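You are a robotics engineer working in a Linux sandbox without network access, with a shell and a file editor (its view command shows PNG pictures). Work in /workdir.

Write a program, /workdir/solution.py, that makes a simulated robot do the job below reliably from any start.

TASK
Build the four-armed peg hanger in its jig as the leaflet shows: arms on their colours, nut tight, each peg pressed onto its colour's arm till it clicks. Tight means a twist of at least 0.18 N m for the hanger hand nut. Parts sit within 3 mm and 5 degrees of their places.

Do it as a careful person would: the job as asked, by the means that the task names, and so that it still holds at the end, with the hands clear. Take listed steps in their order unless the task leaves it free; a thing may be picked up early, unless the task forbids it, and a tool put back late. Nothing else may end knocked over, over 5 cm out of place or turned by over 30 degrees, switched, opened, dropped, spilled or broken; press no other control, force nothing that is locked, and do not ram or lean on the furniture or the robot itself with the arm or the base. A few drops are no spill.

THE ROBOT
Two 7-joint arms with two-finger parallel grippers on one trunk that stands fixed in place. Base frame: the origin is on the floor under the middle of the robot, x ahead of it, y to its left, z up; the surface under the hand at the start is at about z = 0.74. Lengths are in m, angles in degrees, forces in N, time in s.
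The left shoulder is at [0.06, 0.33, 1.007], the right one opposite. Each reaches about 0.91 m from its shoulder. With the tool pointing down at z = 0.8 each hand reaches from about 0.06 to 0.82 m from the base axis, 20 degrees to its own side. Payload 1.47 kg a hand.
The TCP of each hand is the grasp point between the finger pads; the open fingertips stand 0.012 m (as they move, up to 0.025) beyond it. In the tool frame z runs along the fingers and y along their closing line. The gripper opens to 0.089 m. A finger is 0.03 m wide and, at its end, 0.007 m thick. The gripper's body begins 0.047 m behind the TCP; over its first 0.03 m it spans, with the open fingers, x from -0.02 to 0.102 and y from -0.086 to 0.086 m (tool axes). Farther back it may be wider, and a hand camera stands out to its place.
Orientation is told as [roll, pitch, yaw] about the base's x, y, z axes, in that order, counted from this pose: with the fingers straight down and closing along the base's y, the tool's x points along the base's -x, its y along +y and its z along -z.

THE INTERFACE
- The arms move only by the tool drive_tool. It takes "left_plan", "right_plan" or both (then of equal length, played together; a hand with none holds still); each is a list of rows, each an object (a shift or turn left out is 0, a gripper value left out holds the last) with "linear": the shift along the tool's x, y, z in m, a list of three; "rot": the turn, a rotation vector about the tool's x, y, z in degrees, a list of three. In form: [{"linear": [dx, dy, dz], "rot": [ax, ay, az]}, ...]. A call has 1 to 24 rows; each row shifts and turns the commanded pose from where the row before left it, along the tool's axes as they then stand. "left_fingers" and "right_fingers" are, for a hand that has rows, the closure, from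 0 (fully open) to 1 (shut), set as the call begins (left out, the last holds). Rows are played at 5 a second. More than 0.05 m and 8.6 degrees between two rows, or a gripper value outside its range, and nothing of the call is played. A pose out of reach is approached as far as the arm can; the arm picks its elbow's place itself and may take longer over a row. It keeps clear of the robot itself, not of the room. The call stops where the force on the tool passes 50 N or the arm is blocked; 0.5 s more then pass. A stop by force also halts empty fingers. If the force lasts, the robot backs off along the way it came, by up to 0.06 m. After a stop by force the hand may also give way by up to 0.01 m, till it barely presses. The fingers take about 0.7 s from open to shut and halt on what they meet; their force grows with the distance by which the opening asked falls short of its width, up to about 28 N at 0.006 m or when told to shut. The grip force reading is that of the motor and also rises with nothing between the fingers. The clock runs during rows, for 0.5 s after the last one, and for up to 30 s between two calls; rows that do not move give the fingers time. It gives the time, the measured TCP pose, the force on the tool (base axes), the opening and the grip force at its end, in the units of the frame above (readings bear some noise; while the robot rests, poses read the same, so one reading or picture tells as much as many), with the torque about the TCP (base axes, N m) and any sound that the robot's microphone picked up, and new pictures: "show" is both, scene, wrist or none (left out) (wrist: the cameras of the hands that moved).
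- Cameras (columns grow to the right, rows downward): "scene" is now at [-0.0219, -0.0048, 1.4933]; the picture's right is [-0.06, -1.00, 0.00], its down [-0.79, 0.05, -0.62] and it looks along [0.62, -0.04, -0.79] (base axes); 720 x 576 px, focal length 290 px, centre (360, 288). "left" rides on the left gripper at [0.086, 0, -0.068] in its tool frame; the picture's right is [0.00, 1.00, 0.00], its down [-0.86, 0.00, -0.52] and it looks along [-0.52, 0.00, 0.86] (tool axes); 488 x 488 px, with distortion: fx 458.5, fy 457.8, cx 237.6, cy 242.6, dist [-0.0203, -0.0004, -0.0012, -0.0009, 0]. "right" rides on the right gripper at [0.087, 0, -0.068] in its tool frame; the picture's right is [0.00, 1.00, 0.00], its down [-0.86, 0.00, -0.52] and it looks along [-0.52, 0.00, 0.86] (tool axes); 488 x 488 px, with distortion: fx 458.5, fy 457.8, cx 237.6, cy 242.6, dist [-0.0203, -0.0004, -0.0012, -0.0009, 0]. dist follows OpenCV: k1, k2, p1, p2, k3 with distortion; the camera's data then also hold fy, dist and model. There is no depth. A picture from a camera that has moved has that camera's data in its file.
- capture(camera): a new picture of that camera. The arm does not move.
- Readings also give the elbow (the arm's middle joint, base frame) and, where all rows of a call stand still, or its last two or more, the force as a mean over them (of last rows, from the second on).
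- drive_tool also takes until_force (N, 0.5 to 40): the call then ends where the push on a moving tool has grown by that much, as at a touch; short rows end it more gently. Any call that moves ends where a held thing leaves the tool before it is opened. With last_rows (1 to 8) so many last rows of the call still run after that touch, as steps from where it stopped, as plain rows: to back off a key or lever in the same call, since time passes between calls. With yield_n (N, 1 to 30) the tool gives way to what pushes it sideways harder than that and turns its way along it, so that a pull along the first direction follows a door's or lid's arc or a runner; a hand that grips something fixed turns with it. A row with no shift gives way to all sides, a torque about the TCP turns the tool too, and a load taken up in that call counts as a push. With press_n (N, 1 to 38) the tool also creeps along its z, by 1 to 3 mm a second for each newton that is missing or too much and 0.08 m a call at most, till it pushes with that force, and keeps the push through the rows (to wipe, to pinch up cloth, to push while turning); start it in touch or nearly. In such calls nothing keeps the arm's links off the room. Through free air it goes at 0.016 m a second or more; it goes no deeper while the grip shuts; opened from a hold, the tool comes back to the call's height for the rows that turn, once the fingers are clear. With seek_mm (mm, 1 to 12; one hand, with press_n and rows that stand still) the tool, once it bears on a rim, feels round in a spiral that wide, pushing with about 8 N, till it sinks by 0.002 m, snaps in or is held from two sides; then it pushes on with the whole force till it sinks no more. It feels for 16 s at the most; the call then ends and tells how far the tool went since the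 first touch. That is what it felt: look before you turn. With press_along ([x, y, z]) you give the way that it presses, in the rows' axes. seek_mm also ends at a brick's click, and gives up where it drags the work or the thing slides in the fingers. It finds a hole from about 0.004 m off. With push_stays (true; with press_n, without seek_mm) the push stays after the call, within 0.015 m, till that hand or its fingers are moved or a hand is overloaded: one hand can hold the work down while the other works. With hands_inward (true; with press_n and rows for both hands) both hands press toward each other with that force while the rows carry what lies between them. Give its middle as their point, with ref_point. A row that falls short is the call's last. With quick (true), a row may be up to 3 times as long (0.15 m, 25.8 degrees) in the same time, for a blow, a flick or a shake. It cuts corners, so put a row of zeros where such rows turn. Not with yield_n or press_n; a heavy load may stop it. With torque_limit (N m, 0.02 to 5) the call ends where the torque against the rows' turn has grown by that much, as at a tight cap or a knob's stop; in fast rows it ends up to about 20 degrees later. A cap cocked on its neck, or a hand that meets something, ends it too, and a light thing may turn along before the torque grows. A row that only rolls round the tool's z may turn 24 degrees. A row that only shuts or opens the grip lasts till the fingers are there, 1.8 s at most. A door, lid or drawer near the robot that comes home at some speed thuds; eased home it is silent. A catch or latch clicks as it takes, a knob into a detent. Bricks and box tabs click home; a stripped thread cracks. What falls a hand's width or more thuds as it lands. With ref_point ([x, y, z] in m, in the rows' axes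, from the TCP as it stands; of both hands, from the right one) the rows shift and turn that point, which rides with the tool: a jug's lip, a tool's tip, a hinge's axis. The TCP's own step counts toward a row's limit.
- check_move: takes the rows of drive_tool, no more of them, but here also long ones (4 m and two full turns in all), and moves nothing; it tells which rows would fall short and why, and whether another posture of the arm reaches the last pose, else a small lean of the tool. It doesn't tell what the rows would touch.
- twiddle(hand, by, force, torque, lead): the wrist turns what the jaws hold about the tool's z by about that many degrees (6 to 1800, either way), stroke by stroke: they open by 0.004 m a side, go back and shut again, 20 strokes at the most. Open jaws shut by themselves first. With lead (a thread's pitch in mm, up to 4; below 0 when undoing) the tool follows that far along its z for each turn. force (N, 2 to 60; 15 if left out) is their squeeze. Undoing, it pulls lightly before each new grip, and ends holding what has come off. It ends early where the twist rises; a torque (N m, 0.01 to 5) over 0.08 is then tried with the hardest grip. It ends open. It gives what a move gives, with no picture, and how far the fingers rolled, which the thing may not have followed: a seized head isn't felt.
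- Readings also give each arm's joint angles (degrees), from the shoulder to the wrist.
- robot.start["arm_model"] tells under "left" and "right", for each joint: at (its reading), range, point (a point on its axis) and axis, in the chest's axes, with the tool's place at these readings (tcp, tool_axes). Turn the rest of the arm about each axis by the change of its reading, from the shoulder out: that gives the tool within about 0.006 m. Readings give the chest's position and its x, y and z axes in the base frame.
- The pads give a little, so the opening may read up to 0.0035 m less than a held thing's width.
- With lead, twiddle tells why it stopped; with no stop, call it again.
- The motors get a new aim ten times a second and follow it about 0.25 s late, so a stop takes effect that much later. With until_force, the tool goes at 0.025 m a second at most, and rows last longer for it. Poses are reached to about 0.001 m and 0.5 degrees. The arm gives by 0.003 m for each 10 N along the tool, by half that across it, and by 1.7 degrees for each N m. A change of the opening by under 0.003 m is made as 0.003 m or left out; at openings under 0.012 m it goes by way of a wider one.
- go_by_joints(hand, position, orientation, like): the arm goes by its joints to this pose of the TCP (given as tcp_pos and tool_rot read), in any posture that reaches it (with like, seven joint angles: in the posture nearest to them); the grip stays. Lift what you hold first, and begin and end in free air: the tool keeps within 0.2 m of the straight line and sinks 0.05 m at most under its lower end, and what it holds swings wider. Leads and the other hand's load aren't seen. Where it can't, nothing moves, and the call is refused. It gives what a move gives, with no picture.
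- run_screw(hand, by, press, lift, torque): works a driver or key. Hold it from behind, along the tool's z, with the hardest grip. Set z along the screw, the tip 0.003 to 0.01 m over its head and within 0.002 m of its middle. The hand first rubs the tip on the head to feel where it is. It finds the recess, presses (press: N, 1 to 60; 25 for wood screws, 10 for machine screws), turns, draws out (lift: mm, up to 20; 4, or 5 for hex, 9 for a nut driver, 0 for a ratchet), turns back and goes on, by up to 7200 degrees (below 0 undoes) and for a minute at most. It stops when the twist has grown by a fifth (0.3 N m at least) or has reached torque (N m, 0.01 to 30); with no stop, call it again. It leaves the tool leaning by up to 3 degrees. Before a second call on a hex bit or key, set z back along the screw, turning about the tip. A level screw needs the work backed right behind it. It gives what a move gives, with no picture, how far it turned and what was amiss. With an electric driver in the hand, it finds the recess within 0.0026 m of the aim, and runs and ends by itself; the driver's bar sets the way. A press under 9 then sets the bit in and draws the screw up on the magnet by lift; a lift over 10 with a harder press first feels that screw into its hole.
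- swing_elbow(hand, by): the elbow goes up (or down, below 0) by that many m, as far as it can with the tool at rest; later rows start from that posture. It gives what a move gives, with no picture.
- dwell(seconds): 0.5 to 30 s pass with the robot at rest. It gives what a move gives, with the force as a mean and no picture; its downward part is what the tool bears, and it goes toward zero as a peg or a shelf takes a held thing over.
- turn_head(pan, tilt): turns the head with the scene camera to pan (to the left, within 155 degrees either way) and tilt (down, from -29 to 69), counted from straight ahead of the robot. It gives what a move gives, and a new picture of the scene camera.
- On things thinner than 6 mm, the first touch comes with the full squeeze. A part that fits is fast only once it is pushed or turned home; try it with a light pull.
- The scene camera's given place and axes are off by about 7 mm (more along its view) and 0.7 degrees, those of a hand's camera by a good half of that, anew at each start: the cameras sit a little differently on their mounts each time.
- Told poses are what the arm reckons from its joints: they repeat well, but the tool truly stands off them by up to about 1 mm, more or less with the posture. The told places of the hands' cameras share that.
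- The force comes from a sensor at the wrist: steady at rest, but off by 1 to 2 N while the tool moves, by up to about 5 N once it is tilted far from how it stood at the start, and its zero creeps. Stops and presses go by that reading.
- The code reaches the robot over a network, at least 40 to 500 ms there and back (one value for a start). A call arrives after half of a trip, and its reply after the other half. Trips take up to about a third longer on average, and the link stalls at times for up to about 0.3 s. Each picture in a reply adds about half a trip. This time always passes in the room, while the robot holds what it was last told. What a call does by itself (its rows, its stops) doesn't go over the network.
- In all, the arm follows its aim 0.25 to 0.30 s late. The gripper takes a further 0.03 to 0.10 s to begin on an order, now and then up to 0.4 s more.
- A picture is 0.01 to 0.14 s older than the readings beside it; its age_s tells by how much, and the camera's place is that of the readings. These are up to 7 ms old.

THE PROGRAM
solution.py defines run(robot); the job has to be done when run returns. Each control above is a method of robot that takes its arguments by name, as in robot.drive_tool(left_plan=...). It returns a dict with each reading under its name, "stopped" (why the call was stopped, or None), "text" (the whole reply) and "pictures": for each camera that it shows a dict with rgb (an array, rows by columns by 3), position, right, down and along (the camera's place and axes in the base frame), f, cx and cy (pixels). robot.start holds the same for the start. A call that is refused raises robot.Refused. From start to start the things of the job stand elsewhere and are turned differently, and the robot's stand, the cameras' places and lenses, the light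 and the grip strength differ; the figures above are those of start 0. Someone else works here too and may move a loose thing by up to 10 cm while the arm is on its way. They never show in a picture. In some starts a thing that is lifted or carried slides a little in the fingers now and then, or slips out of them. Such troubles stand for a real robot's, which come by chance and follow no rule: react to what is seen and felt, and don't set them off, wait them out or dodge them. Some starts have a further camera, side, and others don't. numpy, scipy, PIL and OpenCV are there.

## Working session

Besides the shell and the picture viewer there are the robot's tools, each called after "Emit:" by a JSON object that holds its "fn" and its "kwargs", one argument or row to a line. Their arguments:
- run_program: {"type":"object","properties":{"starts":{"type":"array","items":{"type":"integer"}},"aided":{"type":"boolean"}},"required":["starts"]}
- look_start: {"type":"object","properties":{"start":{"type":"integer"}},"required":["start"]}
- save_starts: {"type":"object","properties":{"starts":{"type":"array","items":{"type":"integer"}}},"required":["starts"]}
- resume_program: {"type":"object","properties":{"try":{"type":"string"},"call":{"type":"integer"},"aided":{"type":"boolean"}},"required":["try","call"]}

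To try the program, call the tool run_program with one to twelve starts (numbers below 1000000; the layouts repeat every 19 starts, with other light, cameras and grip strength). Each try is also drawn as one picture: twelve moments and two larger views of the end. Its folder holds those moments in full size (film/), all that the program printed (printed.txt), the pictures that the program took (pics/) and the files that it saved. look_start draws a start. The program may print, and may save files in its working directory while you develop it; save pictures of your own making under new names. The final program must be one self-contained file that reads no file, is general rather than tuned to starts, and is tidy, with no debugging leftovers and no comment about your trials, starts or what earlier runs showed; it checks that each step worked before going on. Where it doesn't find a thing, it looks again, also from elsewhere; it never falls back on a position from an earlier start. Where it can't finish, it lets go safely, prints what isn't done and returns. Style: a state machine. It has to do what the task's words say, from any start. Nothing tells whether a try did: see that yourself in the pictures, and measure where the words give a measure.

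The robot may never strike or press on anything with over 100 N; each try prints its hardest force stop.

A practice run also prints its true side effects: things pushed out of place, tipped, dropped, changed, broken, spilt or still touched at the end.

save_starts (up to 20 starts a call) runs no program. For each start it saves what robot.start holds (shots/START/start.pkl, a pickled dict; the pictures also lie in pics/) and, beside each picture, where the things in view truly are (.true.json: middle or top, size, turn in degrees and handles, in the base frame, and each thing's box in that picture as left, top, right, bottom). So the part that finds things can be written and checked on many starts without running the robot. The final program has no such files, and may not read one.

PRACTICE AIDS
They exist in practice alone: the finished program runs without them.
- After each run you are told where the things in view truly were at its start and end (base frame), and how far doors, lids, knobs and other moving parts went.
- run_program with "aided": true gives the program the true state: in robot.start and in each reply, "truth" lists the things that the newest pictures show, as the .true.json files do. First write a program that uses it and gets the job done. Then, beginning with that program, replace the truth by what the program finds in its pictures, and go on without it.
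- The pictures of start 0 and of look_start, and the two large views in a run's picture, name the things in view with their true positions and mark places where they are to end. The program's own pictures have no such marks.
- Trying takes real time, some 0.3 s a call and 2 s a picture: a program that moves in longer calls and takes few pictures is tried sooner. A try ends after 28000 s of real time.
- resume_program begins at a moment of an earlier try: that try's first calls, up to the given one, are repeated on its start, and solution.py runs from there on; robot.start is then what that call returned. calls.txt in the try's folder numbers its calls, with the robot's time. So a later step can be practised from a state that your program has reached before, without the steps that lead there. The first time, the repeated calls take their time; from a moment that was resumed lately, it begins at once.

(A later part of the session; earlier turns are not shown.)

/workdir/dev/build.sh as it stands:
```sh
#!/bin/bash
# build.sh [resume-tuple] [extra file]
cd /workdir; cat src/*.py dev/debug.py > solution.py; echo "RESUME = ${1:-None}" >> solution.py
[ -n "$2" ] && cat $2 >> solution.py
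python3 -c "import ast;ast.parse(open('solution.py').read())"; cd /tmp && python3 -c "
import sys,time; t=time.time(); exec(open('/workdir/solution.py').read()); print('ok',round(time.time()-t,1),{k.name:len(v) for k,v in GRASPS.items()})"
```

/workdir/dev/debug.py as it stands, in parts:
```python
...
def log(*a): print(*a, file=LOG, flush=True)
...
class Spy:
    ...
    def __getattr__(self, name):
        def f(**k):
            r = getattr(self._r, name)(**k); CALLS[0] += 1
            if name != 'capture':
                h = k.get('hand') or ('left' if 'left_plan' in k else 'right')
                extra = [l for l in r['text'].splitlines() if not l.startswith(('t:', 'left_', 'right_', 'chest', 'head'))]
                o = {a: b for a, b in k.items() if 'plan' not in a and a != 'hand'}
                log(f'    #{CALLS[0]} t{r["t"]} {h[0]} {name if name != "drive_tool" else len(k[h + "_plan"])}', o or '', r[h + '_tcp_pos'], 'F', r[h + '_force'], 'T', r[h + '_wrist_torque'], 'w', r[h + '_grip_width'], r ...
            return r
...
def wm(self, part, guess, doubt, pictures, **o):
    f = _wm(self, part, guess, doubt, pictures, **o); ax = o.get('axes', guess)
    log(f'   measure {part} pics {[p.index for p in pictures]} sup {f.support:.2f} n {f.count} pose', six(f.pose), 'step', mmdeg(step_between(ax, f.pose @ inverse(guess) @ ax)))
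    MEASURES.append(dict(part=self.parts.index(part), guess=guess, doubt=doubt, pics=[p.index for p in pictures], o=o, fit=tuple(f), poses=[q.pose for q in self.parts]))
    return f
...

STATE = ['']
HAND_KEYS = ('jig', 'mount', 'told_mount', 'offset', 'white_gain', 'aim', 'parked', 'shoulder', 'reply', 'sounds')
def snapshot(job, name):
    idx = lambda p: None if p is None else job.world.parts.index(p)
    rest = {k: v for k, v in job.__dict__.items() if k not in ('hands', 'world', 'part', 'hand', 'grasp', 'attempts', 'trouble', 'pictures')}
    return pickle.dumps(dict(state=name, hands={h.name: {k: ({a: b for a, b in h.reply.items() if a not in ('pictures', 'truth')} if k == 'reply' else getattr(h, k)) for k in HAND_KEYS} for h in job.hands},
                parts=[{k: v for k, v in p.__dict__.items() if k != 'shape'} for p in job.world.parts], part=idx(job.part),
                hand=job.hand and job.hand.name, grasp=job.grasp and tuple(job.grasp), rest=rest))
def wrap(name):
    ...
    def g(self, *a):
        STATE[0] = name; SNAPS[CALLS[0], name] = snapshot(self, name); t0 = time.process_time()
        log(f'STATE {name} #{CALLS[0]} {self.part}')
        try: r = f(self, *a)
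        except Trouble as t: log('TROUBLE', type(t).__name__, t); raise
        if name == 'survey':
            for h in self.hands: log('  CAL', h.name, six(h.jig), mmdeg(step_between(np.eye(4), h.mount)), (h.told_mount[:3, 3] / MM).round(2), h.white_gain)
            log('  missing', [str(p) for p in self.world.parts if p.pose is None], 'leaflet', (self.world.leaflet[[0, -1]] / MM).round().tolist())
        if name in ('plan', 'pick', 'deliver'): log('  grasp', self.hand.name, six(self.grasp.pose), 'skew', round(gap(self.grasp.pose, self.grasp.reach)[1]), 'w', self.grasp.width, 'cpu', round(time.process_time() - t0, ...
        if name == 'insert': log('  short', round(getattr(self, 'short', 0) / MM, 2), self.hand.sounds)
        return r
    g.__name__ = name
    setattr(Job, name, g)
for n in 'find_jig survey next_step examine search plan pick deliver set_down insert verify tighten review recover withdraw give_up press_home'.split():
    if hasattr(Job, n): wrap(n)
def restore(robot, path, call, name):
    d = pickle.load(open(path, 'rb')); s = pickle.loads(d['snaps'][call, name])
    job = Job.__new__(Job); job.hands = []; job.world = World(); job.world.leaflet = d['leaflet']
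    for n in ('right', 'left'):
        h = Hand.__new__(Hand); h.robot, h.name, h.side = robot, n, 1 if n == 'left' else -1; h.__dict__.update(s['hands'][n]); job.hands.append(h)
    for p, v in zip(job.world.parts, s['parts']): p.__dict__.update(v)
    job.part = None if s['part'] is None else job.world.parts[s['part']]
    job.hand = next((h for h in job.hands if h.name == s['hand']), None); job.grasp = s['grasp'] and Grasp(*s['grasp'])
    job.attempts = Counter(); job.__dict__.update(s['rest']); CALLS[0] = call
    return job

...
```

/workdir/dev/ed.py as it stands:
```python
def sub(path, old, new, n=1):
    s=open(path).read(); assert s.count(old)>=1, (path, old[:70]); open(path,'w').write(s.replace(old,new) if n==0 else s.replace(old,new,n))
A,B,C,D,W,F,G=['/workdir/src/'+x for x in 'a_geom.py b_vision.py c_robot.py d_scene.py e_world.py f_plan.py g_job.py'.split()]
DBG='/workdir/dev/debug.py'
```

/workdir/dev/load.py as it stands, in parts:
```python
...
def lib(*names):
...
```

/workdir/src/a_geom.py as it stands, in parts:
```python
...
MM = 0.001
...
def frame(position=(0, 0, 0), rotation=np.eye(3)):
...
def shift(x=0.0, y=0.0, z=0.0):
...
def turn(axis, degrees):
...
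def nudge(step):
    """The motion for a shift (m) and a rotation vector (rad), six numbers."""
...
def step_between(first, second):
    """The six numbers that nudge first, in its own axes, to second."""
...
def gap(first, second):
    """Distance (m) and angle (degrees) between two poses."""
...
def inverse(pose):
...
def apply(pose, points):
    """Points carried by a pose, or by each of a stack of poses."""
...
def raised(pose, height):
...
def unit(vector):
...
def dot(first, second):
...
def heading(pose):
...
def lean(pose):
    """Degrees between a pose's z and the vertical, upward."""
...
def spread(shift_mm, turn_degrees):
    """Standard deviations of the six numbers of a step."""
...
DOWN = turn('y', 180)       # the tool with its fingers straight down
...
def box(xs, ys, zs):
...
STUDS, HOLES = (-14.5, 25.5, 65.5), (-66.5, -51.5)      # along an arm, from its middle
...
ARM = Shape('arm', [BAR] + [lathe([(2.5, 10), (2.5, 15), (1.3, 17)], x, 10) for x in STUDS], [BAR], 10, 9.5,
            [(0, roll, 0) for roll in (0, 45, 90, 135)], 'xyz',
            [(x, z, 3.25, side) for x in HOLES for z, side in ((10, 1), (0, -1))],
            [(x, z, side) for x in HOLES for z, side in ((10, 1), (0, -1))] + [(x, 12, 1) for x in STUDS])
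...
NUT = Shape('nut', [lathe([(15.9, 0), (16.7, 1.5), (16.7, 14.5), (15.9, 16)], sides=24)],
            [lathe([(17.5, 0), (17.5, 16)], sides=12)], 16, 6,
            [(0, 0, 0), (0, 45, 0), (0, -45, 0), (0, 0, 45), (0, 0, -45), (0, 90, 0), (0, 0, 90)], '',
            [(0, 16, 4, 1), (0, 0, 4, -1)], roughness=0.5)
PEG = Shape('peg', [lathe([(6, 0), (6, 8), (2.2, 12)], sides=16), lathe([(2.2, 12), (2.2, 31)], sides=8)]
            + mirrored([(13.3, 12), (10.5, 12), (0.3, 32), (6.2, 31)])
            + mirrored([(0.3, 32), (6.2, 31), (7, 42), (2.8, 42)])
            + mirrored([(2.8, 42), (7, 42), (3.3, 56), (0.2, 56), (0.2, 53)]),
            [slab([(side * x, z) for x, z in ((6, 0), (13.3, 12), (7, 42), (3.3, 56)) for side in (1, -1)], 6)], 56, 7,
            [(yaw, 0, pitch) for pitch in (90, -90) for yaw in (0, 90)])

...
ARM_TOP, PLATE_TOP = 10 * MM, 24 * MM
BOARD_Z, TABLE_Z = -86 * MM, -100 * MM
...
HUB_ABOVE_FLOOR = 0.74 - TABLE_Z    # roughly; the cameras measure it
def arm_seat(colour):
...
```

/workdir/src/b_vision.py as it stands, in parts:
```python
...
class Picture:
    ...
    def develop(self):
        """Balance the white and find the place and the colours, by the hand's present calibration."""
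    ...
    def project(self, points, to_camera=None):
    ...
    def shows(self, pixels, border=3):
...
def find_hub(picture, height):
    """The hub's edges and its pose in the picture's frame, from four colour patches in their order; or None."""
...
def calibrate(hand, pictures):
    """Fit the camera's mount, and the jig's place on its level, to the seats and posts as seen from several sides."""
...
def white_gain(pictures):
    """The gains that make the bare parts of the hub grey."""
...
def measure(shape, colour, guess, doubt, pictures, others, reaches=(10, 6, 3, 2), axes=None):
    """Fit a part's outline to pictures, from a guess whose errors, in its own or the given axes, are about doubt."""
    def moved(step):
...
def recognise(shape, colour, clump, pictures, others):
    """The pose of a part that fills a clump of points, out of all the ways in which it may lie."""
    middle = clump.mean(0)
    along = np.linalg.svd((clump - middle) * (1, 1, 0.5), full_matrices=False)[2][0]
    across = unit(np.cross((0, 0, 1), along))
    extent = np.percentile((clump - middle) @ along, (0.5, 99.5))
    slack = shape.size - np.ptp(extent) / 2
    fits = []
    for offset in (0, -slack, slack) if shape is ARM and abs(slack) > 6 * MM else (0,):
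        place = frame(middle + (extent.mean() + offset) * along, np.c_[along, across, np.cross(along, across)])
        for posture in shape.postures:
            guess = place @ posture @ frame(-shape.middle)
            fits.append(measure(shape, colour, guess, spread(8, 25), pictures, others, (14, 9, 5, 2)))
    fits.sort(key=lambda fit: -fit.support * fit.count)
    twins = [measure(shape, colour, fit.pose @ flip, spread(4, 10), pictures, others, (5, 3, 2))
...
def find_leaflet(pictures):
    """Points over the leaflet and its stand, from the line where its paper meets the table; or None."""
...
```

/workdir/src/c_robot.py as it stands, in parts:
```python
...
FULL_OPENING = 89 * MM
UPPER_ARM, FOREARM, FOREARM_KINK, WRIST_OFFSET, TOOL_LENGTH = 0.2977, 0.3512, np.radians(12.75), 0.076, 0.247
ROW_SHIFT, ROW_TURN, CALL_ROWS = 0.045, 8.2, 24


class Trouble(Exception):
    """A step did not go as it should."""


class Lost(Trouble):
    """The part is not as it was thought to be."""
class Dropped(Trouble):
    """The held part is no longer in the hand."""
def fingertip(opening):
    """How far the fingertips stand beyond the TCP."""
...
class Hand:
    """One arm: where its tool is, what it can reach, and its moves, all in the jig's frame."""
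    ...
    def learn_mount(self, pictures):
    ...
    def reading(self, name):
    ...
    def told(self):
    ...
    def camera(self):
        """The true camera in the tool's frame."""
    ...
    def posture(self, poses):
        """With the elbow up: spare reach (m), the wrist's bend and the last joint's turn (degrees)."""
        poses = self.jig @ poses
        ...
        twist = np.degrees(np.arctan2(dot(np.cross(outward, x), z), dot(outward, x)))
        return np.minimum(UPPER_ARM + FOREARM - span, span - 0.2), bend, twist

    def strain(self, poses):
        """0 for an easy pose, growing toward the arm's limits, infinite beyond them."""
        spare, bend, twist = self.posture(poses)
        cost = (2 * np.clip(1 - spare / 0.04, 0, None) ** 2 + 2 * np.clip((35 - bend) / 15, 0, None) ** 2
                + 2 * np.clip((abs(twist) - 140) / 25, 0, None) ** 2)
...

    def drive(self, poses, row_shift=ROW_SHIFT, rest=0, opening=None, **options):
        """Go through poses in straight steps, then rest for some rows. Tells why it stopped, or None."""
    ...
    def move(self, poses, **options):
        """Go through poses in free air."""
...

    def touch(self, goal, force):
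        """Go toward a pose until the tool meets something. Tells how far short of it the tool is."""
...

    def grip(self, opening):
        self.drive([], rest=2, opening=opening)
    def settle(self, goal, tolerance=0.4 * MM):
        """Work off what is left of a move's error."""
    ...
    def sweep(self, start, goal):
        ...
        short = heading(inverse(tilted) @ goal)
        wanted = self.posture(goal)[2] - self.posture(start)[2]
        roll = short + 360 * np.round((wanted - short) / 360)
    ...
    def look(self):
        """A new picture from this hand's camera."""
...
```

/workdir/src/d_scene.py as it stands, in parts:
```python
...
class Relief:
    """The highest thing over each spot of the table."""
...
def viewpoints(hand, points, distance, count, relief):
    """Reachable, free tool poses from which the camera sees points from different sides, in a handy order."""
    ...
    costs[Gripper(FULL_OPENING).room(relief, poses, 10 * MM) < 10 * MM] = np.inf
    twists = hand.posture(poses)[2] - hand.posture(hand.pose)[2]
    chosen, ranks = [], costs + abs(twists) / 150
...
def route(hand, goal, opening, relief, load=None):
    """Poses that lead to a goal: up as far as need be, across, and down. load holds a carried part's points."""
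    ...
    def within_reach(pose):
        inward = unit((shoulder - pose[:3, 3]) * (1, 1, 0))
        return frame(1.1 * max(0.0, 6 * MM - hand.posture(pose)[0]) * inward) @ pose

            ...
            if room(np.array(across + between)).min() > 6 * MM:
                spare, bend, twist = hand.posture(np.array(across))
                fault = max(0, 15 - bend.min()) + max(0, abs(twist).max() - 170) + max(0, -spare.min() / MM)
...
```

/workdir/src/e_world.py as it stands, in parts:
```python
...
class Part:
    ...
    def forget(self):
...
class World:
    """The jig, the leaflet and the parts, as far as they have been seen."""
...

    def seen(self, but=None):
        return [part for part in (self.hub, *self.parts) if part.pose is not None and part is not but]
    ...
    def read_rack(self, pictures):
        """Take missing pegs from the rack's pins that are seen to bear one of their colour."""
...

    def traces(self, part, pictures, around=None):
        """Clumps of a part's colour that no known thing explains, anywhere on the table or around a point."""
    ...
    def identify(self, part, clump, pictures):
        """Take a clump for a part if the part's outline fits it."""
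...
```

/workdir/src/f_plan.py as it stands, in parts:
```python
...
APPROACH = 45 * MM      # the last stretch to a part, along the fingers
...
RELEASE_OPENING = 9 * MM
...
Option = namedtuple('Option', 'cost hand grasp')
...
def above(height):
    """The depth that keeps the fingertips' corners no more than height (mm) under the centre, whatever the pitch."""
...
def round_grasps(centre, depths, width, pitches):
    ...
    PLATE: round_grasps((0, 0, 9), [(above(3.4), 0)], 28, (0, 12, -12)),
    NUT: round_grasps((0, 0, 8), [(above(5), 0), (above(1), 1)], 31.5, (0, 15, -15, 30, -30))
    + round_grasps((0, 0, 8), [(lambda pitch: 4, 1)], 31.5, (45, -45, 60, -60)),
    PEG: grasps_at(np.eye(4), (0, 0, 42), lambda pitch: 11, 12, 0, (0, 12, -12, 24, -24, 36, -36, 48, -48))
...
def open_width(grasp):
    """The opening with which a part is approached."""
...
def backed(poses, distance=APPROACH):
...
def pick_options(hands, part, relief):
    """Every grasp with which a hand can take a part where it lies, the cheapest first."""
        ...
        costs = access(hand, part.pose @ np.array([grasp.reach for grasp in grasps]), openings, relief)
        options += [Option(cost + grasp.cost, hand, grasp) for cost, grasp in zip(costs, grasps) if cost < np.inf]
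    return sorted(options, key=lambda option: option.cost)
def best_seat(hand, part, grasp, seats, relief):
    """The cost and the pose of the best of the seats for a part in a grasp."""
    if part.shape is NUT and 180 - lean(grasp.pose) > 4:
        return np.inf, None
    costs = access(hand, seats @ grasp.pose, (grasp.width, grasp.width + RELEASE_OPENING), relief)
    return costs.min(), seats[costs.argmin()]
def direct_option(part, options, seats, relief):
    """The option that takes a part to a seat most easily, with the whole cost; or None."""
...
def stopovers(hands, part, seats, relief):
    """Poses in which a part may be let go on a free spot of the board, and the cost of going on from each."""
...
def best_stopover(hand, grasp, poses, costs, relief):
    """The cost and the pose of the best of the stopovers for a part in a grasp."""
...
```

```bash
cd /workdir && python3 - <<'E'
import sys; sys.path.insert(0,'dev')
from ed import *
# ---- robot
sub(C,'''ROW_SHIFT, ROW_TURN, CALL_ROWS = 0.045, 8.2, 24
''','''ROW_SHIFT, ROW_TURN, CALL_ROWS = 0.045, 8.2, 24
OWN_SIDE = (-0.21, 0.5)     # how far a hand may go to its side of the jig's middle: clear of the other, over the table

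# spare reach (m), the wrist's bend and the last joint's turn (degrees), and the elbow's height over the shoulder
Posture = namedtuple('Posture', 'spare bend twist elbow')
''')
sub(C,'''        """With the elbow up: spare reach (m), the wrist's bend and the last joint's turn (degrees)."""''','''        """How the arm stands at poses, with its elbow up."""''')
sub(C,'''        return np.minimum(UPPER_ARM + FOREARM - span, span - 0.2), bend, twist
''','''        elbow = wrist[..., 2] - FOREARM * np.sin(rise[..., 0] + FOREARM_KINK)
        return Posture(np.minimum(UPPER_ARM + FOREARM - span, span - 0.2), bend, twist, elbow)
''')
s=open(C).read()
a=s.index("        spare, bend, twist = self.posture(poses)\n"); b=s.index("    def drive(self")
s=s[:a]+'''        spare, bend, twist, _ = self.posture(poses)
        tool, flange = self.side * poses[..., 1, 3], self.side * (poses[..., 1, 3] - TOOL_LENGTH * poses[..., 1, 2])
        inmost, outmost = np.minimum(tool, flange), np.maximum(tool, flange)
        cost = (2 * np.clip(1 - spare / 0.04, 0, None) ** 2 + 2 * np.clip((35 - bend) / 15, 0, None) ** 2
                + 2 * np.clip((abs(twist) - 140) / 25, 0, None) ** 2 + np.clip(inmost / OWN_SIDE[0], 0, None) ** 2)
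        within = (spare > 0.006) & (bend > 18) & (bend < 150) & (abs(twist) < 165)
        return np.where(within & (inmost > OWN_SIDE[0]) & (outmost < OWN_SIDE[1]), cost, np.inf)

    def call(self, control, **arguments):
        """Make a call that moves this hand, take in its readings and keep track of the commanded pose."""
        try:
            self.reply = getattr(self.robot, control)(**arguments)
        except self.robot.Refused as refusal:
            self.aim = self.told()
            raise Trouble(f'a move was refused: {refusal}')
        self.sounds += ' '.join(line for line in self.reply['text'].splitlines() if line.startswith('heard'))
        stopped = self.reply['stopped']
        distance, angle = gap(self.aim, self.told())
        if stopped:
            self.aim = self.told()
        elif np.linalg.norm(self.reading('force')) < 3:
            self.aim = self.told() if distance > 6 * MM or angle > 3 or control == 'twiddle' else \\
                self.aim @ nudge(0.35 * step_between(self.aim, self.told()))
        if stopped and 'left the tool' in stopped:
            raise Dropped('it left the fingers')
        return stopped

'''+s[b:]
a=s.index("    def touch(self"); b=s.index("    def grip(self")
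s=s[:a]+'''    def touch(self, goal, force, row_shift=4 * MM):
        """Go straight toward a pose until the tool meets a force. Tells whether it did."""
        start = self.aim
        way = unit(self.jig[:3, :3] @ (goal - self.aimed)[:3, 3])
        if not self.drive([goal], row_shift=row_shift, until_force=force):
            return False
        self.aim = frame(way * dot(way, (self.told() - start)[:3, 3])) @ start
        return True

    def lift_elbow(self):
        """Bring the elbow back up if it has swung out to the side."""
        sunk = self.shoulder[2] + self.posture(self.pose).elbow - self.reading('elbow')[2]
        if sunk > 0.025:
            self.call('swing_elbow', hand=self.name, by=round(float(sunk), 3))

'''+s[b:]
s=s.replace("wanted = self.posture(goal)[2] - self.posture(start)[2]","wanted = self.posture(goal).twist - self.posture(start).twist")
open(C,'w').write(s)
sub(D,"hand.posture(poses)[2] - hand.posture(hand.pose)[2]","hand.posture(poses).twist - hand.posture(hand.pose).twist")
sub(D,"hand.posture(pose)[0]","hand.posture(pose).spare")
sub(D,"spare, bend, twist = hand.posture","spare, bend, twist, _ = hand.posture")
# ---- shapes, recognition
sub(A,"for pitch in (90, -90) for yaw in (0, 90)]","for pitch in (90, -90) for yaw in (0, 45, 90, 135)]")
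sub(B,"across = unit(np.cross((0, 0, 1), along))","across = unit(np.cross((1e-3, 0, 1), along))")
# ---- world
sub(W,'''    def traces(self, part, pictures, around=None):''','''    def take_stock(self, pictures):
        """Find the loose parts anew in pictures of the whole table."""
        loose = [part for part in self.parts if part.seat is None]
        for part in loose:
            part.forget()
        self.read_rack(pictures)
        for part in loose:
            for clump in self.traces(part, pictures)[:4] if part.pose is None else ():
                middle = clump.mean(0)
                showing = [picture for picture in pictures if picture.shows(picture.project(middle[None]), 30).all()]
                showing.sort(key=lambda picture: np.linalg.norm(picture.camera[:3, 3] - middle))
                if showing and self.identify(part, clump, showing[:4]):
                    break

    def traces(self, part, pictures, around=None):''')
sub(W,'''    def seen(self, but=None):''','''    def landmark(self, part):
        """What a part is put on, or next to."""
        return self.arms[part.colour] if part.shape is PEG else self.plate if part.shape is NUT else self.hub

    def seen(self, but=None):''')
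# ---- plan
sub(F,"NUT: round_grasps((0, 0, 8), [(above(5), 0), (above(1), 1)], 31.5,","NUT: round_grasps((0, 0, 8), [(above(5), 0), (above(1), 1)], 31,")
sub(F,"[(lambda pitch: 4, 1)], 31.5,","[(lambda pitch: 4, 1)], 31,")
sub(F,"options += [Option(cost + grasp.cost, hand, grasp) for","options += [Option(cost + grasp.cost + hand.parked / 2, hand, grasp)\n                    for")
sub(F,'''    if part.shape is NUT and 180 - lean(grasp.pose) > 4:
        return np.inf, None
''','''    askew = 180 - lean(grasp.pose)
    if part.shape is NUT and askew > 4 or part.shape is PEG and (askew > 40 or abs(grasp.pose[1, 1]) < 0.9):
        return np.inf, None
''')
E
cat > src/g_job.py <<'E'


# ---------------------------------------------------------------- the job

OVERVIEW = [(0.08, 0.03), (0.08, 0.27), (-0.12, 0.31)]      # spots to look at, on a hand's own side
OUTSKIRTS = [(-0.16, 0.0), (0.22, 0.1), (0.2, 0.42), (-0.05, 0.48)]
NEAR, FAR = 0.19, 0.44      # distances to look from
PROBES = np.array([(0, 0), (0, 0), (1.5, 0), (-1.5, 0), (0, 1.5), (0, -1.5)]) * MM     # aims, as insertions fail
NUT_TORQUE, NUT_PITCH = 0.27, 1.5
PEG_FORCES = (30, 40)
ATTEMPTS = 10


class Job:
    """The state machine. Each state is a method that returns the next state, or None at the end."""

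    def __init__(self, robot):
        self.hands = [Hand(robot, name) for name in ('right', 'left')]
        self.world = World()
        self.calibrated = False
        self.part = None        # the part being worked on
        self.seats = None       # the poses in which it may sit
        self.seat = None        # the one chosen
        self.hand = None        # the hand and the grasp for it
        self.grasp = None
        self.holding = False
        self.tight = False
        self.trouble = None
        self.attempts = Counter()
        self.misses = Counter()

    def run(self):
        state = self.find_jig
        while state:
            try:
                state = state()
            except Trouble as trouble:
                print(f'{self.part or "jig"}: {trouble}')
                self.trouble = trouble
                self.attempts[self.part] += 1
                state = self.recover if self.attempts[self.part] < ATTEMPTS else self.give_up

    # ------------------------------------------------------------ moving and looking

    def travel(self, hand, goal, opening=None, relief=None):
        """Take a hand to a pose in free air, with the other one out of the way."""
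        for other in self.hands:
            if other is not hand and not other.parked:
                self.park(other, relief=relief)
        self.go(hand, goal, opening, relief)

    def go(self, hand, goal, opening=None, relief=None):
        carrying = self.holding and hand is self.hand
        load = apply(inverse(self.grasp.pose), self.part.shape.cloud) if carrying else None
        narrower = opening is not None and opening < hand.opening
        hand.parked = False
        way = route(hand, goal, opening if narrower else hand.opening, relief or self.world.relief(), load)
        for stretch in np.array_split(way, len(way) // 16 + 1):
            hand.move(stretch, rest=1, opening=opening if narrower else None)
            hand.lift_elbow()
        if opening is not None and opening > hand.opening + 2 * MM:
            hand.grip(opening)

    def park(self, hand, aside=0.42, relief=None):
        place = shift(0.37 - hand.jig[0, 3], hand.side * aside, 0.24) @ turn('z', 180) @ DOWN
        self.go(hand, place, relief=relief)
        hand.parked = True

    def views(self, hand, points, distance, count):
        """Pictures of points from several sides."""
        pictures = []
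        for pose in viewpoints(hand, np.reshape(points, (-1, 3)), distance, count, self.world.relief(self.part)):
            self.travel(hand, pose, FULL_OPENING)
            pictures.append(hand.look())
        return pictures

    def overview(self, hand):
        return [picture for x, y in OVERVIEW for picture in self.views(hand, (x, hand.side * y, BOARD_Z), FAR, 2)]

    def close_views(self, points, count=3):
        middle = points.mean(0)
        some = points[np.linspace(0, len(points) - 1, 12).astype(int)]
        return self.views(self.nearest_hand(middle), some - some.mean(0) + middle, NEAR, count)

    def nearest_hand(self, point):
        return min(self.hands, key=lambda hand: np.linalg.norm(apply(hand.jig, point[None])[0] - hand.shoulder)
                   + 0.06 * hand.parked)

    def inspect(self, part, points):
        """Look closely at what seems to be a part. Tells whether it is one; if so, its pose is taken."""
        pictures = self.close_views(points)
        clumps_seen = self.world.traces(part, pictures, points.mean(0)) if pictures else []
        part.inspected = any(self.world.identify(part, clump, pictures) for clump in clumps_seen[:2])
        return part.inspected

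    # ------------------------------------------------------------ states: getting to know the place

    def find_jig(self):
        """Find the hub from high up."""
        anything = Relief([box((-400, 600), (-700, 700), (0, 70))])
        hand, other = self.hands
        hand.jig = other.jig = shift(0.55, 0, HUB_ABOVE_FLOOR)
        self.park(other, 0.34, anything)
        for y, x in itertools.product((-0.04, 0.08, -0.2), (-0.14, -0.24, -0.05)):
            self.go(hand, shift(x, y, 0.26) @ DOWN, relief=anything)
            found = find_hub(hand.look(), 0)
            if found:
                hub = hand.jig @ found[1]
                hand.jig = other.jig = shift(*hub[:2, 3], HUB_ABOVE_FLOOR) @ turn('z', heading(hub))
                return self.survey
        raise Trouble('the hub is not to be seen')

    def survey(self):
        """Calibrate each hand on the jig, and look over the table with it."""
        world, overview = self.world, []
        for hand in self.hands:
            close = self.views(hand, (0, 0, 0), NEAR, 4)
            self.feel_level(hand)
            far = self.overview(hand)
            hand.learn_mount(close + far)
            hand.white_gain = white_gain(close)
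            for picture in close + far:
                picture.develop()
            if not calibrate(hand, close + far):
                raise Trouble(f'the {hand.name} camera does not agree with the jig')
            overview += far
        self.calibrated = True
        leaflet = find_leaflet(overview)
        world.leaflet = world.leaflet if leaflet is None else leaflet
        world.take_stock(overview)
        return self.next_step

    def feel_level(self, hand):
        """Touch a post's top with the fingertips, which fixes the jig's height."""
        opening = 6 * MM
        post = turn('z', hand.side * 135) @ shift(0.15, 0, fingertip(opening)) @ DOWN
        self.travel(hand, raised(post, 25 * MM), opening)
        hand.look()
        for depth, back in ((45 * MM, 4 * MM), (33 * MM, 25 * MM)):
            if not hand.touch(raised(hand.aimed, -depth), 2):
                raise Trouble('the post is not there')
            hand.jig = raised(hand.jig, hand.pose[2, 3] - fingertip(hand.opening))
            hand.move([raised(post, back)])

    def take_stock(self):
        """Look over the whole table again, as things may have been moved."""
        self.world.take_stock([picture for hand in self.hands for picture in self.overview(hand)])
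        return self.next_step

    # ------------------------------------------------------------ states: choosing and finding a part

    def next_step(self):
        """Choose the next part and its seats, in the leaflet's order."""
        world = self.world
        loose = [part for part in world.parts if part.seat is None]
        if not loose:
            return self.review
        first = loose[0]
        alike = [part for part in loose if part.shape is first.shape and (part.shape is ARM or part.colour == first.colour)]
        missing = [part for part in alike if part.pose is None]
        if missing:
            self.part = missing[0]
            return self.search
        if first.shape is ARM:
            self.part = self.choose_arm(alike)
            self.seats = arm_seat(self.part.colour)[None]
        elif first.shape is PEG:
            self.part, self.seats = self.choose_peg(alike)
        else:
            self.part = first
            height = ARM_TOP if first is world.plate else PLATE_TOP
            self.seats = np.array([shift(z=height) @ turn('z', yaw) for yaw in range(0, 360, 30)])
        return self.plan if self.part.inspected else self.examine

    def choose_arm(self, arms):
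        """The arm that lies nearest to the seats of the others, so that none of them comes to lie over it."""
        def clearance(arm):
            lines = [apply(arm_seat(other.colour), ARM.cloud[::9]) for other in arms if other is not arm]
            return min((np.linalg.norm(line[:, :2] - arm.pose[:2, 3], axis=1).min() for line in lines), default=0)
        return min(arms, key=lambda arm: clearance(arm) + (lean(arm.pose) > 60))

    def choose_peg(self, pegs):
        """The peg for the outermost free stud, out of the easiest way to share the studs among the pegs."""
        arm = self.world.arms[pegs[0].colour]
        studs = [arm.pose @ shift(x * MM, 0, ARM_TOP) for x in STUDS[::-1]]
        taken = [peg.pose for peg in self.world.pegs if peg.seat is not None]
        seats = [np.array([stud, stud @ turn('z', 180)]) for stud in studs
                 if all(gap(stud, pose)[0] > 15 * MM for pose in taken)]
        costs = []
        for peg in pegs:
            relief = self.world.relief(peg)
            options = pick_options(self.hands, peg, relief)
            costs.append([getattr(direct_option(peg, options, seat, relief), 'cost', 30 if options else 60) for seat in seats])
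        order = min(itertools.permutations(range(len(pegs))),
                    key=lambda order: sum(costs[peg][stud] * 0.99 ** stud for stud, peg in enumerate(order)))
        return pegs[order[0]], seats[0]

    def examine(self):
        """Measure the part from close by."""
        part = self.part
        if self.inspect(part, apply(part.pose, part.shape.cloud)):
            return self.plan
        raise Lost('it is not where it was')

    def search(self):
        """Look for a part: around where it was last, then all over the table."""
        part, world, pictures, tried = self.part, self.world, [], []
        spots = [(x, hand.side * y) for spots in (OVERVIEW, OUTSKIRTS) for hand in self.hands for x, y in spots]
        spots.sort(key=lambda spot: np.linalg.norm(spot - part.last_seen[:2]))
        for spot in [part.last_seen[:2]] + spots:
            target = np.r_[spot, BOARD_Z]
            pictures += self.views(self.nearest_hand(target), target, FAR, 3)
            world.read_rack(pictures)
            if part.pose is not None:
                return self.next_step
            for clump in world.traces(part, pictures)[:3]:
                if all(np.linalg.norm(clump.mean(0) - place) > 20 * MM for place in tried):
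                    tried.append(clump.mean(0))
                    if self.inspect(part, clump):
                        return self.next_step
        self.attempts[part] += ATTEMPTS // 2
        raise Trouble('it is not to be found')

    # ------------------------------------------------------------ states: moving a part

    def plan(self):
        """Choose the hand and the grasp: straight to the seat if possible, else by way of the board."""
        part, relief = self.part, self.world.relief(self.part)
        options = pick_options(self.hands, part, relief)
        best = direct_option(part, options, self.seats, relief)
        if options and (best is None or best.cost > options[0].cost + 12):
            stops = stopovers(self.hands, part, self.seats, relief)
            ways = [option._replace(cost=option.cost + 6 + best_stopover(option.hand, option.grasp, *stops, relief)[0])
                    for option in options[:60]]
            best = min(ways + [best] * bool(best), key=lambda option: option.cost)
        if best is None or best.cost == np.inf:
            raise Lost('no grasp reaches it')
        _, self.hand, self.grasp = best
        return self.pick

    def pick(self):
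        """Check the part's place from just above it, grip it and lift it."""
        part, hand, grasp = self.part, self.hand, self.grasp
        skew = gap(grasp.pose, grasp.reach)[1]
        self.travel(hand, backed(part.pose @ grasp.reach), open_width(grasp))
        fit = self.world.measure(part, part.pose, part.doubt, [hand.look()])
        if fit.support < 0.5 or fit.count < 20 or gap(fit.pose, part.pose)[0] > 5 * MM:
            raise Lost('it is not where it was')
        part.pose = fit.pose
        goal = part.pose @ grasp.reach
        hand.move([backed(goal, 22 * MM)], rest=1)
        hand.settle(backed(goal, 22 * MM), 0.6 * MM)
        if hand.touch(goal, 5) and gap(hand.pose, goal)[0] > 2 * MM:
            raise Lost('the fingers met something on the way to it')
        hand.settle(goal, 0.5 * MM)
        hand.grip(0)
        if not -3.5 * MM < hand.opening - grasp.width < 2.5 * MM + 10 * MM * (skew > 20):
            hand.grip(open_width(grasp))
            raise Lost('the fingers did not close on it')
        error = step_between(goal, hand.pose) * (1, 0, 1, 0, 1, 0)
        self.grasp = grasp._replace(pose=grasp.pose @ nudge(error))
        self.holding = True
        part.forget()
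        if hand.touch(raised(hand.aimed, 14 * MM), 12, 5 * MM):
            self.let_go()
            raise Lost('it is caught')
        hand.move([raised(hand.aimed, 20 * MM)], rest=1)
        self.check_hold(hand.look(), skew)
        return self.deliver

    def check_hold(self, picture, skew=0.0):
        """See how the part sits between the fingers. Tells how far it has moved there."""
        part, hand = self.part, self.hand
        if hand.opening < self.grasp.width - 4 * MM:
            raise Dropped('the fingers are empty')
        guess = picture.tool @ inverse(self.grasp.pose)
        pads = picture.tool @ shift(z=fingertip(hand.opening) - 8 * MM)
        steady = self.world.measure(part, guess, spread((0.3, 1, 0.3), (0.3 + skew, 0.4, 0.5)), [picture], axes=pads)
        slid = self.world.measure(part, guess, spread((4, 1, 4), (0.5 + skew, 8, 0.5)), [picture], axes=pads,
                                  reaches=(24, 14, 8, 4, 2))
        fit = slid if slid.support > steady.support + 0.12 else steady
        if fit.support < 0.45:
            return 0.0
        self.grasp = self.grasp._replace(pose=inverse(fit.pose) @ picture.tool)
        return gap(guess, fit.pose)[0]

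    def deliver(self):
        """Carry the part to just over its seat, if the grasp allows, and see part and seat in one picture."""
        part, hand, world = self.part, self.hand, self.world
        for _ in range(4):
            cost, seat = best_seat(hand, part, self.grasp, self.seats, world.relief())
            if cost == np.inf:
                break
            self.travel(hand, raised(seat, part.shape.entry + 8 * MM) @ self.grasp.pose)
            picture = hand.look()
            if self.check_hold(picture) < 1.5 * MM:
                held, mark = picture.tool @ inverse(self.grasp.pose), world.landmark(part)
                fit = world.measure(mark, mark.pose, spread((2, 2, 0.1), (0.1, 0.1, 2)), [picture], reaches=(10, 5, 2),
                                    blinds=[(part.colour, apply(held, block)) for block in part.shape.blocks])
                self.seat = fit.pose @ inverse(mark.pose) @ seat if fit.support > 0.7 and fit.count > 25 else seat
                return self.insert
        return self.set_down

    def set_down(self):
        """Lay the part on a free spot of the board, to take it anew."""
        self.attempts[self.part] += 1
        self.lay_aside()
        return self.examine if self.attempts[self.part] < ATTEMPTS else self.give_up

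    def lay_aside(self):
        part, hand, relief = self.part, self.hand, self.world.relief()
        cost, pose = best_stopover(hand, self.grasp, *stopovers(self.hands, part, self.seats, relief), relief)
        if cost == np.inf:
            raise Trouble('there is no place to lay it down')
        self.travel(hand, raised(pose, 20 * MM) @ self.grasp.pose)
        self.check_hold(hand.look())
        hand.move([raised(pose, 12 * MM) @ self.grasp.pose])
        hand.touch(raised(hand.aimed, -22 * MM), 2, 2 * MM)
        if lean(pose) > 10:
            hand.move([raised(hand.aimed, 3 * MM)])
        self.let_go(6 * MM)

    def let_go(self, extra=RELEASE_OPENING):
        """Open the fingers a little and draw them back."""
        part, hand = self.part, self.hand
        part.pose, part.doubt, part.inspected = hand.pose @ inverse(self.grasp.pose), spread(1.5, 3), False
        self.holding = False
        hand.grip(hand.opening + extra)
        hand.move([backed(hand.aimed, 14 * MM)], row_shift=7 * MM)
        hand.move([backed(hand.aimed, APPROACH - 14 * MM)], rest=1)

    # ------------------------------------------------------------ states: fitting a part

    def height(self):
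        """How far the held part is over its seat."""
        return (self.hand.pose @ inverse(self.grasp.pose))[2, 3] - self.seat[2, 3]

    def miss(self, what):
        self.misses[self.part] += 1
        return Trouble(what)

    def insert(self):
        """Lower the part onto its pins, bolt or stud."""
        part, hand = self.part, self.hand
        probe = shift(*PROBES[self.misses[part] % len(PROBES)], part.shape.entry + 2 * MM)
        over = self.seat @ probe @ self.grasp.pose
        hand.move([over], rest=1)
        hand.settle(over, 0.3 * MM)
        hand.sounds = ''
        hand.touch(raised(hand.aimed, -part.shape.entry - 8 * MM), 4, 2.5 * MM)
        if part.shape is PEG:
            return self.press_home
        if part.shape is NUT:
            return self.tighten
        if self.height() > 2 * MM:
            raise self.miss('it does not go down')
        self.let_go()
        return self.verify

    def press_home(self):
        """Press the peg until it clicks."""
        part, hand = self.part, self.hand
        for force in PEG_FORCES:
            start = hand.aimed
            if not hand.touch(raised(start, -30 * MM), force, 1.3 * MM):
                hand.drive([raised(start, hand.pose[2, 3] - start[2, 3])])
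            if 'snap' in hand.sounds or 'click' in hand.sounds:
                break
        else:
            if not hand.touch(raised(hand.aimed, 10 * MM), 4, MM):
                raise self.miss('it does not click')
            hand.move([raised(hand.aimed, -MM)])
        self.let_go()
        part.pose = part.seat = self.seat
        return self.next_step

    def tighten(self):
        """Run the nut down until it takes the torque."""
        part, hand = self.part, self.hand
        hand.drive([raised(hand.aimed, -2.5 * MM)])
        self.holding, part.pose, part.doubt = False, self.seat, spread(1.5, 3)
        for _ in range(4):
            hand.call('twiddle', hand=hand.name, by=1800, force=15, torque=NUT_TORQUE, lead=NUT_PITCH)
            self.tight = 'rose to the torque' in hand.reply['text']
            if self.tight:
                break
        hand.move([backed(hand.aimed)], rest=1)
        if not self.tight:
            raise Lost('it does not get tight')
        return self.verify

    def verify(self):
        """See that the part sits as it should."""
        part = self.part
        pictures = [self.hand.look()]
        for _ in range(2):
            fit = self.world.measure(part, self.seat, spread((2, 2, 0.5), (0.3, 0.3, 3)), pictures)
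            distance, angle = gap(self.seat, fit.pose)
            if fit.support > 0.7 and fit.count > 25 and distance < 2.5 * MM and (angle < 1.5 or part.shape is not ARM):
                part.seat = self.seat
                part.pose = shift(*fit.pose[:2, 3], self.seat[2, 3]) @ turn('z', heading(fit.pose))
                return self.next_step
            pictures = self.close_views(apply(self.seat, part.shape.cloud))
        raise Lost('it does not sit right')

    def review(self):
        """Look the whole hanger over."""
        world = self.world
        for colour, arm in world.arms.items():
            pictures = self.close_views(apply(arm.pose, ARM.cloud + (0, 0, 0.02)), 2)
            for part in [arm] + [peg for peg in world.pegs if peg.colour == colour]:
                world.measure(part, part.pose, spread((2, 2, 1), (1, 1, 3)), pictures)
        return self.withdraw

    # ------------------------------------------------------------ states: trouble, and the end

    def recover(self):
        """Back away, drop what is no longer known, and go on from there."""
        part, trouble, self.trouble = self.part, self.trouble, None
        if self.holding and (isinstance(trouble, Dropped) or self.hand.opening < self.grasp.width - 4 * MM):
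            self.holding = False
            part.last_seen = (self.hand.pose @ inverse(self.grasp.pose))[:3, 3]
        elif isinstance(trouble, Lost) and part.inspected:
            part.inspected = False
        elif isinstance(trouble, Lost):
            part.forget()
        for hand in self.hands:
            if hand.pose[2, 3] < 0.12:
                hand.drive([raised(hand.aimed, 25 * MM) if self.holding else backed(hand.aimed, 30 * MM)], row_shift=10 * MM)
        if not self.calibrated:
            return self.find_jig
        if self.holding:
            return self.deliver if self.misses[part] != 3 else self.set_down
        return self.take_stock if self.attempts[part] % 4 == 0 else self.next_step

    def give_up(self):
        """Put down what is held, safely."""
        try:
            if self.holding:
                self.lay_aside()
        except Trouble as trouble:
            print(f'{self.part}: {trouble}')
        return self.withdraw

    def withdraw(self):
        """Take the hands clear and tell what is not done."""
        for hand in self.hands:
            try:
                if not hand.parked:
                    self.park(hand)
            except Trouble as trouble:
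                print(trouble)
        undone = [str(part) for part in self.world.parts if part.seat is None]
        print('Not fitted: ' + ', '.join(undone) if undone else 'The hanger is built.')
        return None


def run(robot):
    Job(robot).run()
E
python3 - <<'E'
import sys; sys.path.insert(0,'dev')
from ed import *
sub(DBG,"if not l.startswith(('t:', 'left_', 'right_', 'chest', 'head'))]","if not l.startswith(('t:', 'left_', 'right_', 'chest', 'head')) and 'joints allow' not in l]\n                extra = [l.replace('the force on the tool changed by as much as was asked; the commanded pose now lies on the row\\'s line, as far along as the tool got', 'TOUCH') for l in extra]\n                if abs(r[h + '_elbow'][1]) > 0.46: extra.append(f'ELBOW {r[h + \"_elbow\"]}')")
sub(DBG,"o = {a: b for a, b in k.items() if 'plan' not in a and a != 'hand'}","o = ' '.join(f'{a[-7:]}={round(b, 2)}' for a, b in k.items() if 'plan' not in a and a != 'hand')")
sub(DBG,"part=self.parts.index(part), guess","part=self.parts.index(part) if part in self.parts else -1, guess")
sub(DBG,"'attempts', 'trouble', 'pictures')","'attempts', 'misses', 'trouble', 'pictures')")
sub(DBG,"job.attempts = Counter();","job.attempts = Counter(); job.misses = Counter(); job.trouble = None; job.calibrated = True; job.seat = None;")
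sub(DBG,"        if name == 'insert': log('  short', round(getattr(self, 'short', 0) / MM, 2), self.hand.sounds)\n","")
sub(DBG,"        log(f'STATE {name} #{CALLS[0]} {self.part}')\n","        log(f'STATE {name} #{CALLS[0]} {self.part}')\n        if name in ('press_home', 'tighten'): log('  short', round(self.height() / MM, 2))\n        if name == 'next_step' and STOP(self): return self.withdraw\n")
sub(DBG,"give_up press_home'","give_up press_home take_stock straighten'")
sub(DBG,"STATE = ['']\n","STATE = ['']\nSTOP = lambda job: False\n_lg = Job.let_go\ndef lg(self, *a):\n    if self.seat is not None: log('  let go, height', round(self.height() / MM, 2), self.hand.sounds)\n    return _lg(self, *a)\nJob.let_go = lg\n")
E
dev/build.sh; cat > dev/t4.py <<'E'
import sys; sys.path.insert(0,'dev')
from load import *
import types
m=lib()
for s in (0,2,7,18):
    st=pickle.load(open(f'shots/{s}/start.pkl','rb'))
    r=types.SimpleNamespace(start=st)
    for n in ('left','right'):
        h=m.Hand(r,n); print(s,n,round(h.shoulder[2]+h.posture(h.pose).elbow,3),st[n+'_elbow'])
E
python3 dev/t4.py
```

```text
ok 1.4 {'arm': 786, 'clamp plate': 72, 'nut': 336, 'peg': 26}
0 left 1.303 [0.0569, 0.3819, 1.3]
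0 right 1.297 [0.0291, -0.4068, 1.2929]
2 left 1.304 [0.0539, 0.345, 1.304]
2 right 1.297 [0.0329, -0.4074, 1.2929]
7 left 1.301 [0.0891, 0.4661, 1.2698]
7 right 1.299 [0.036, -0.3991, 1.2963]
18 left 1.292 [0.031, 0.4349, 1.284]
18 right 1.302 [0.0472, -0.3838, 1.2991]
```

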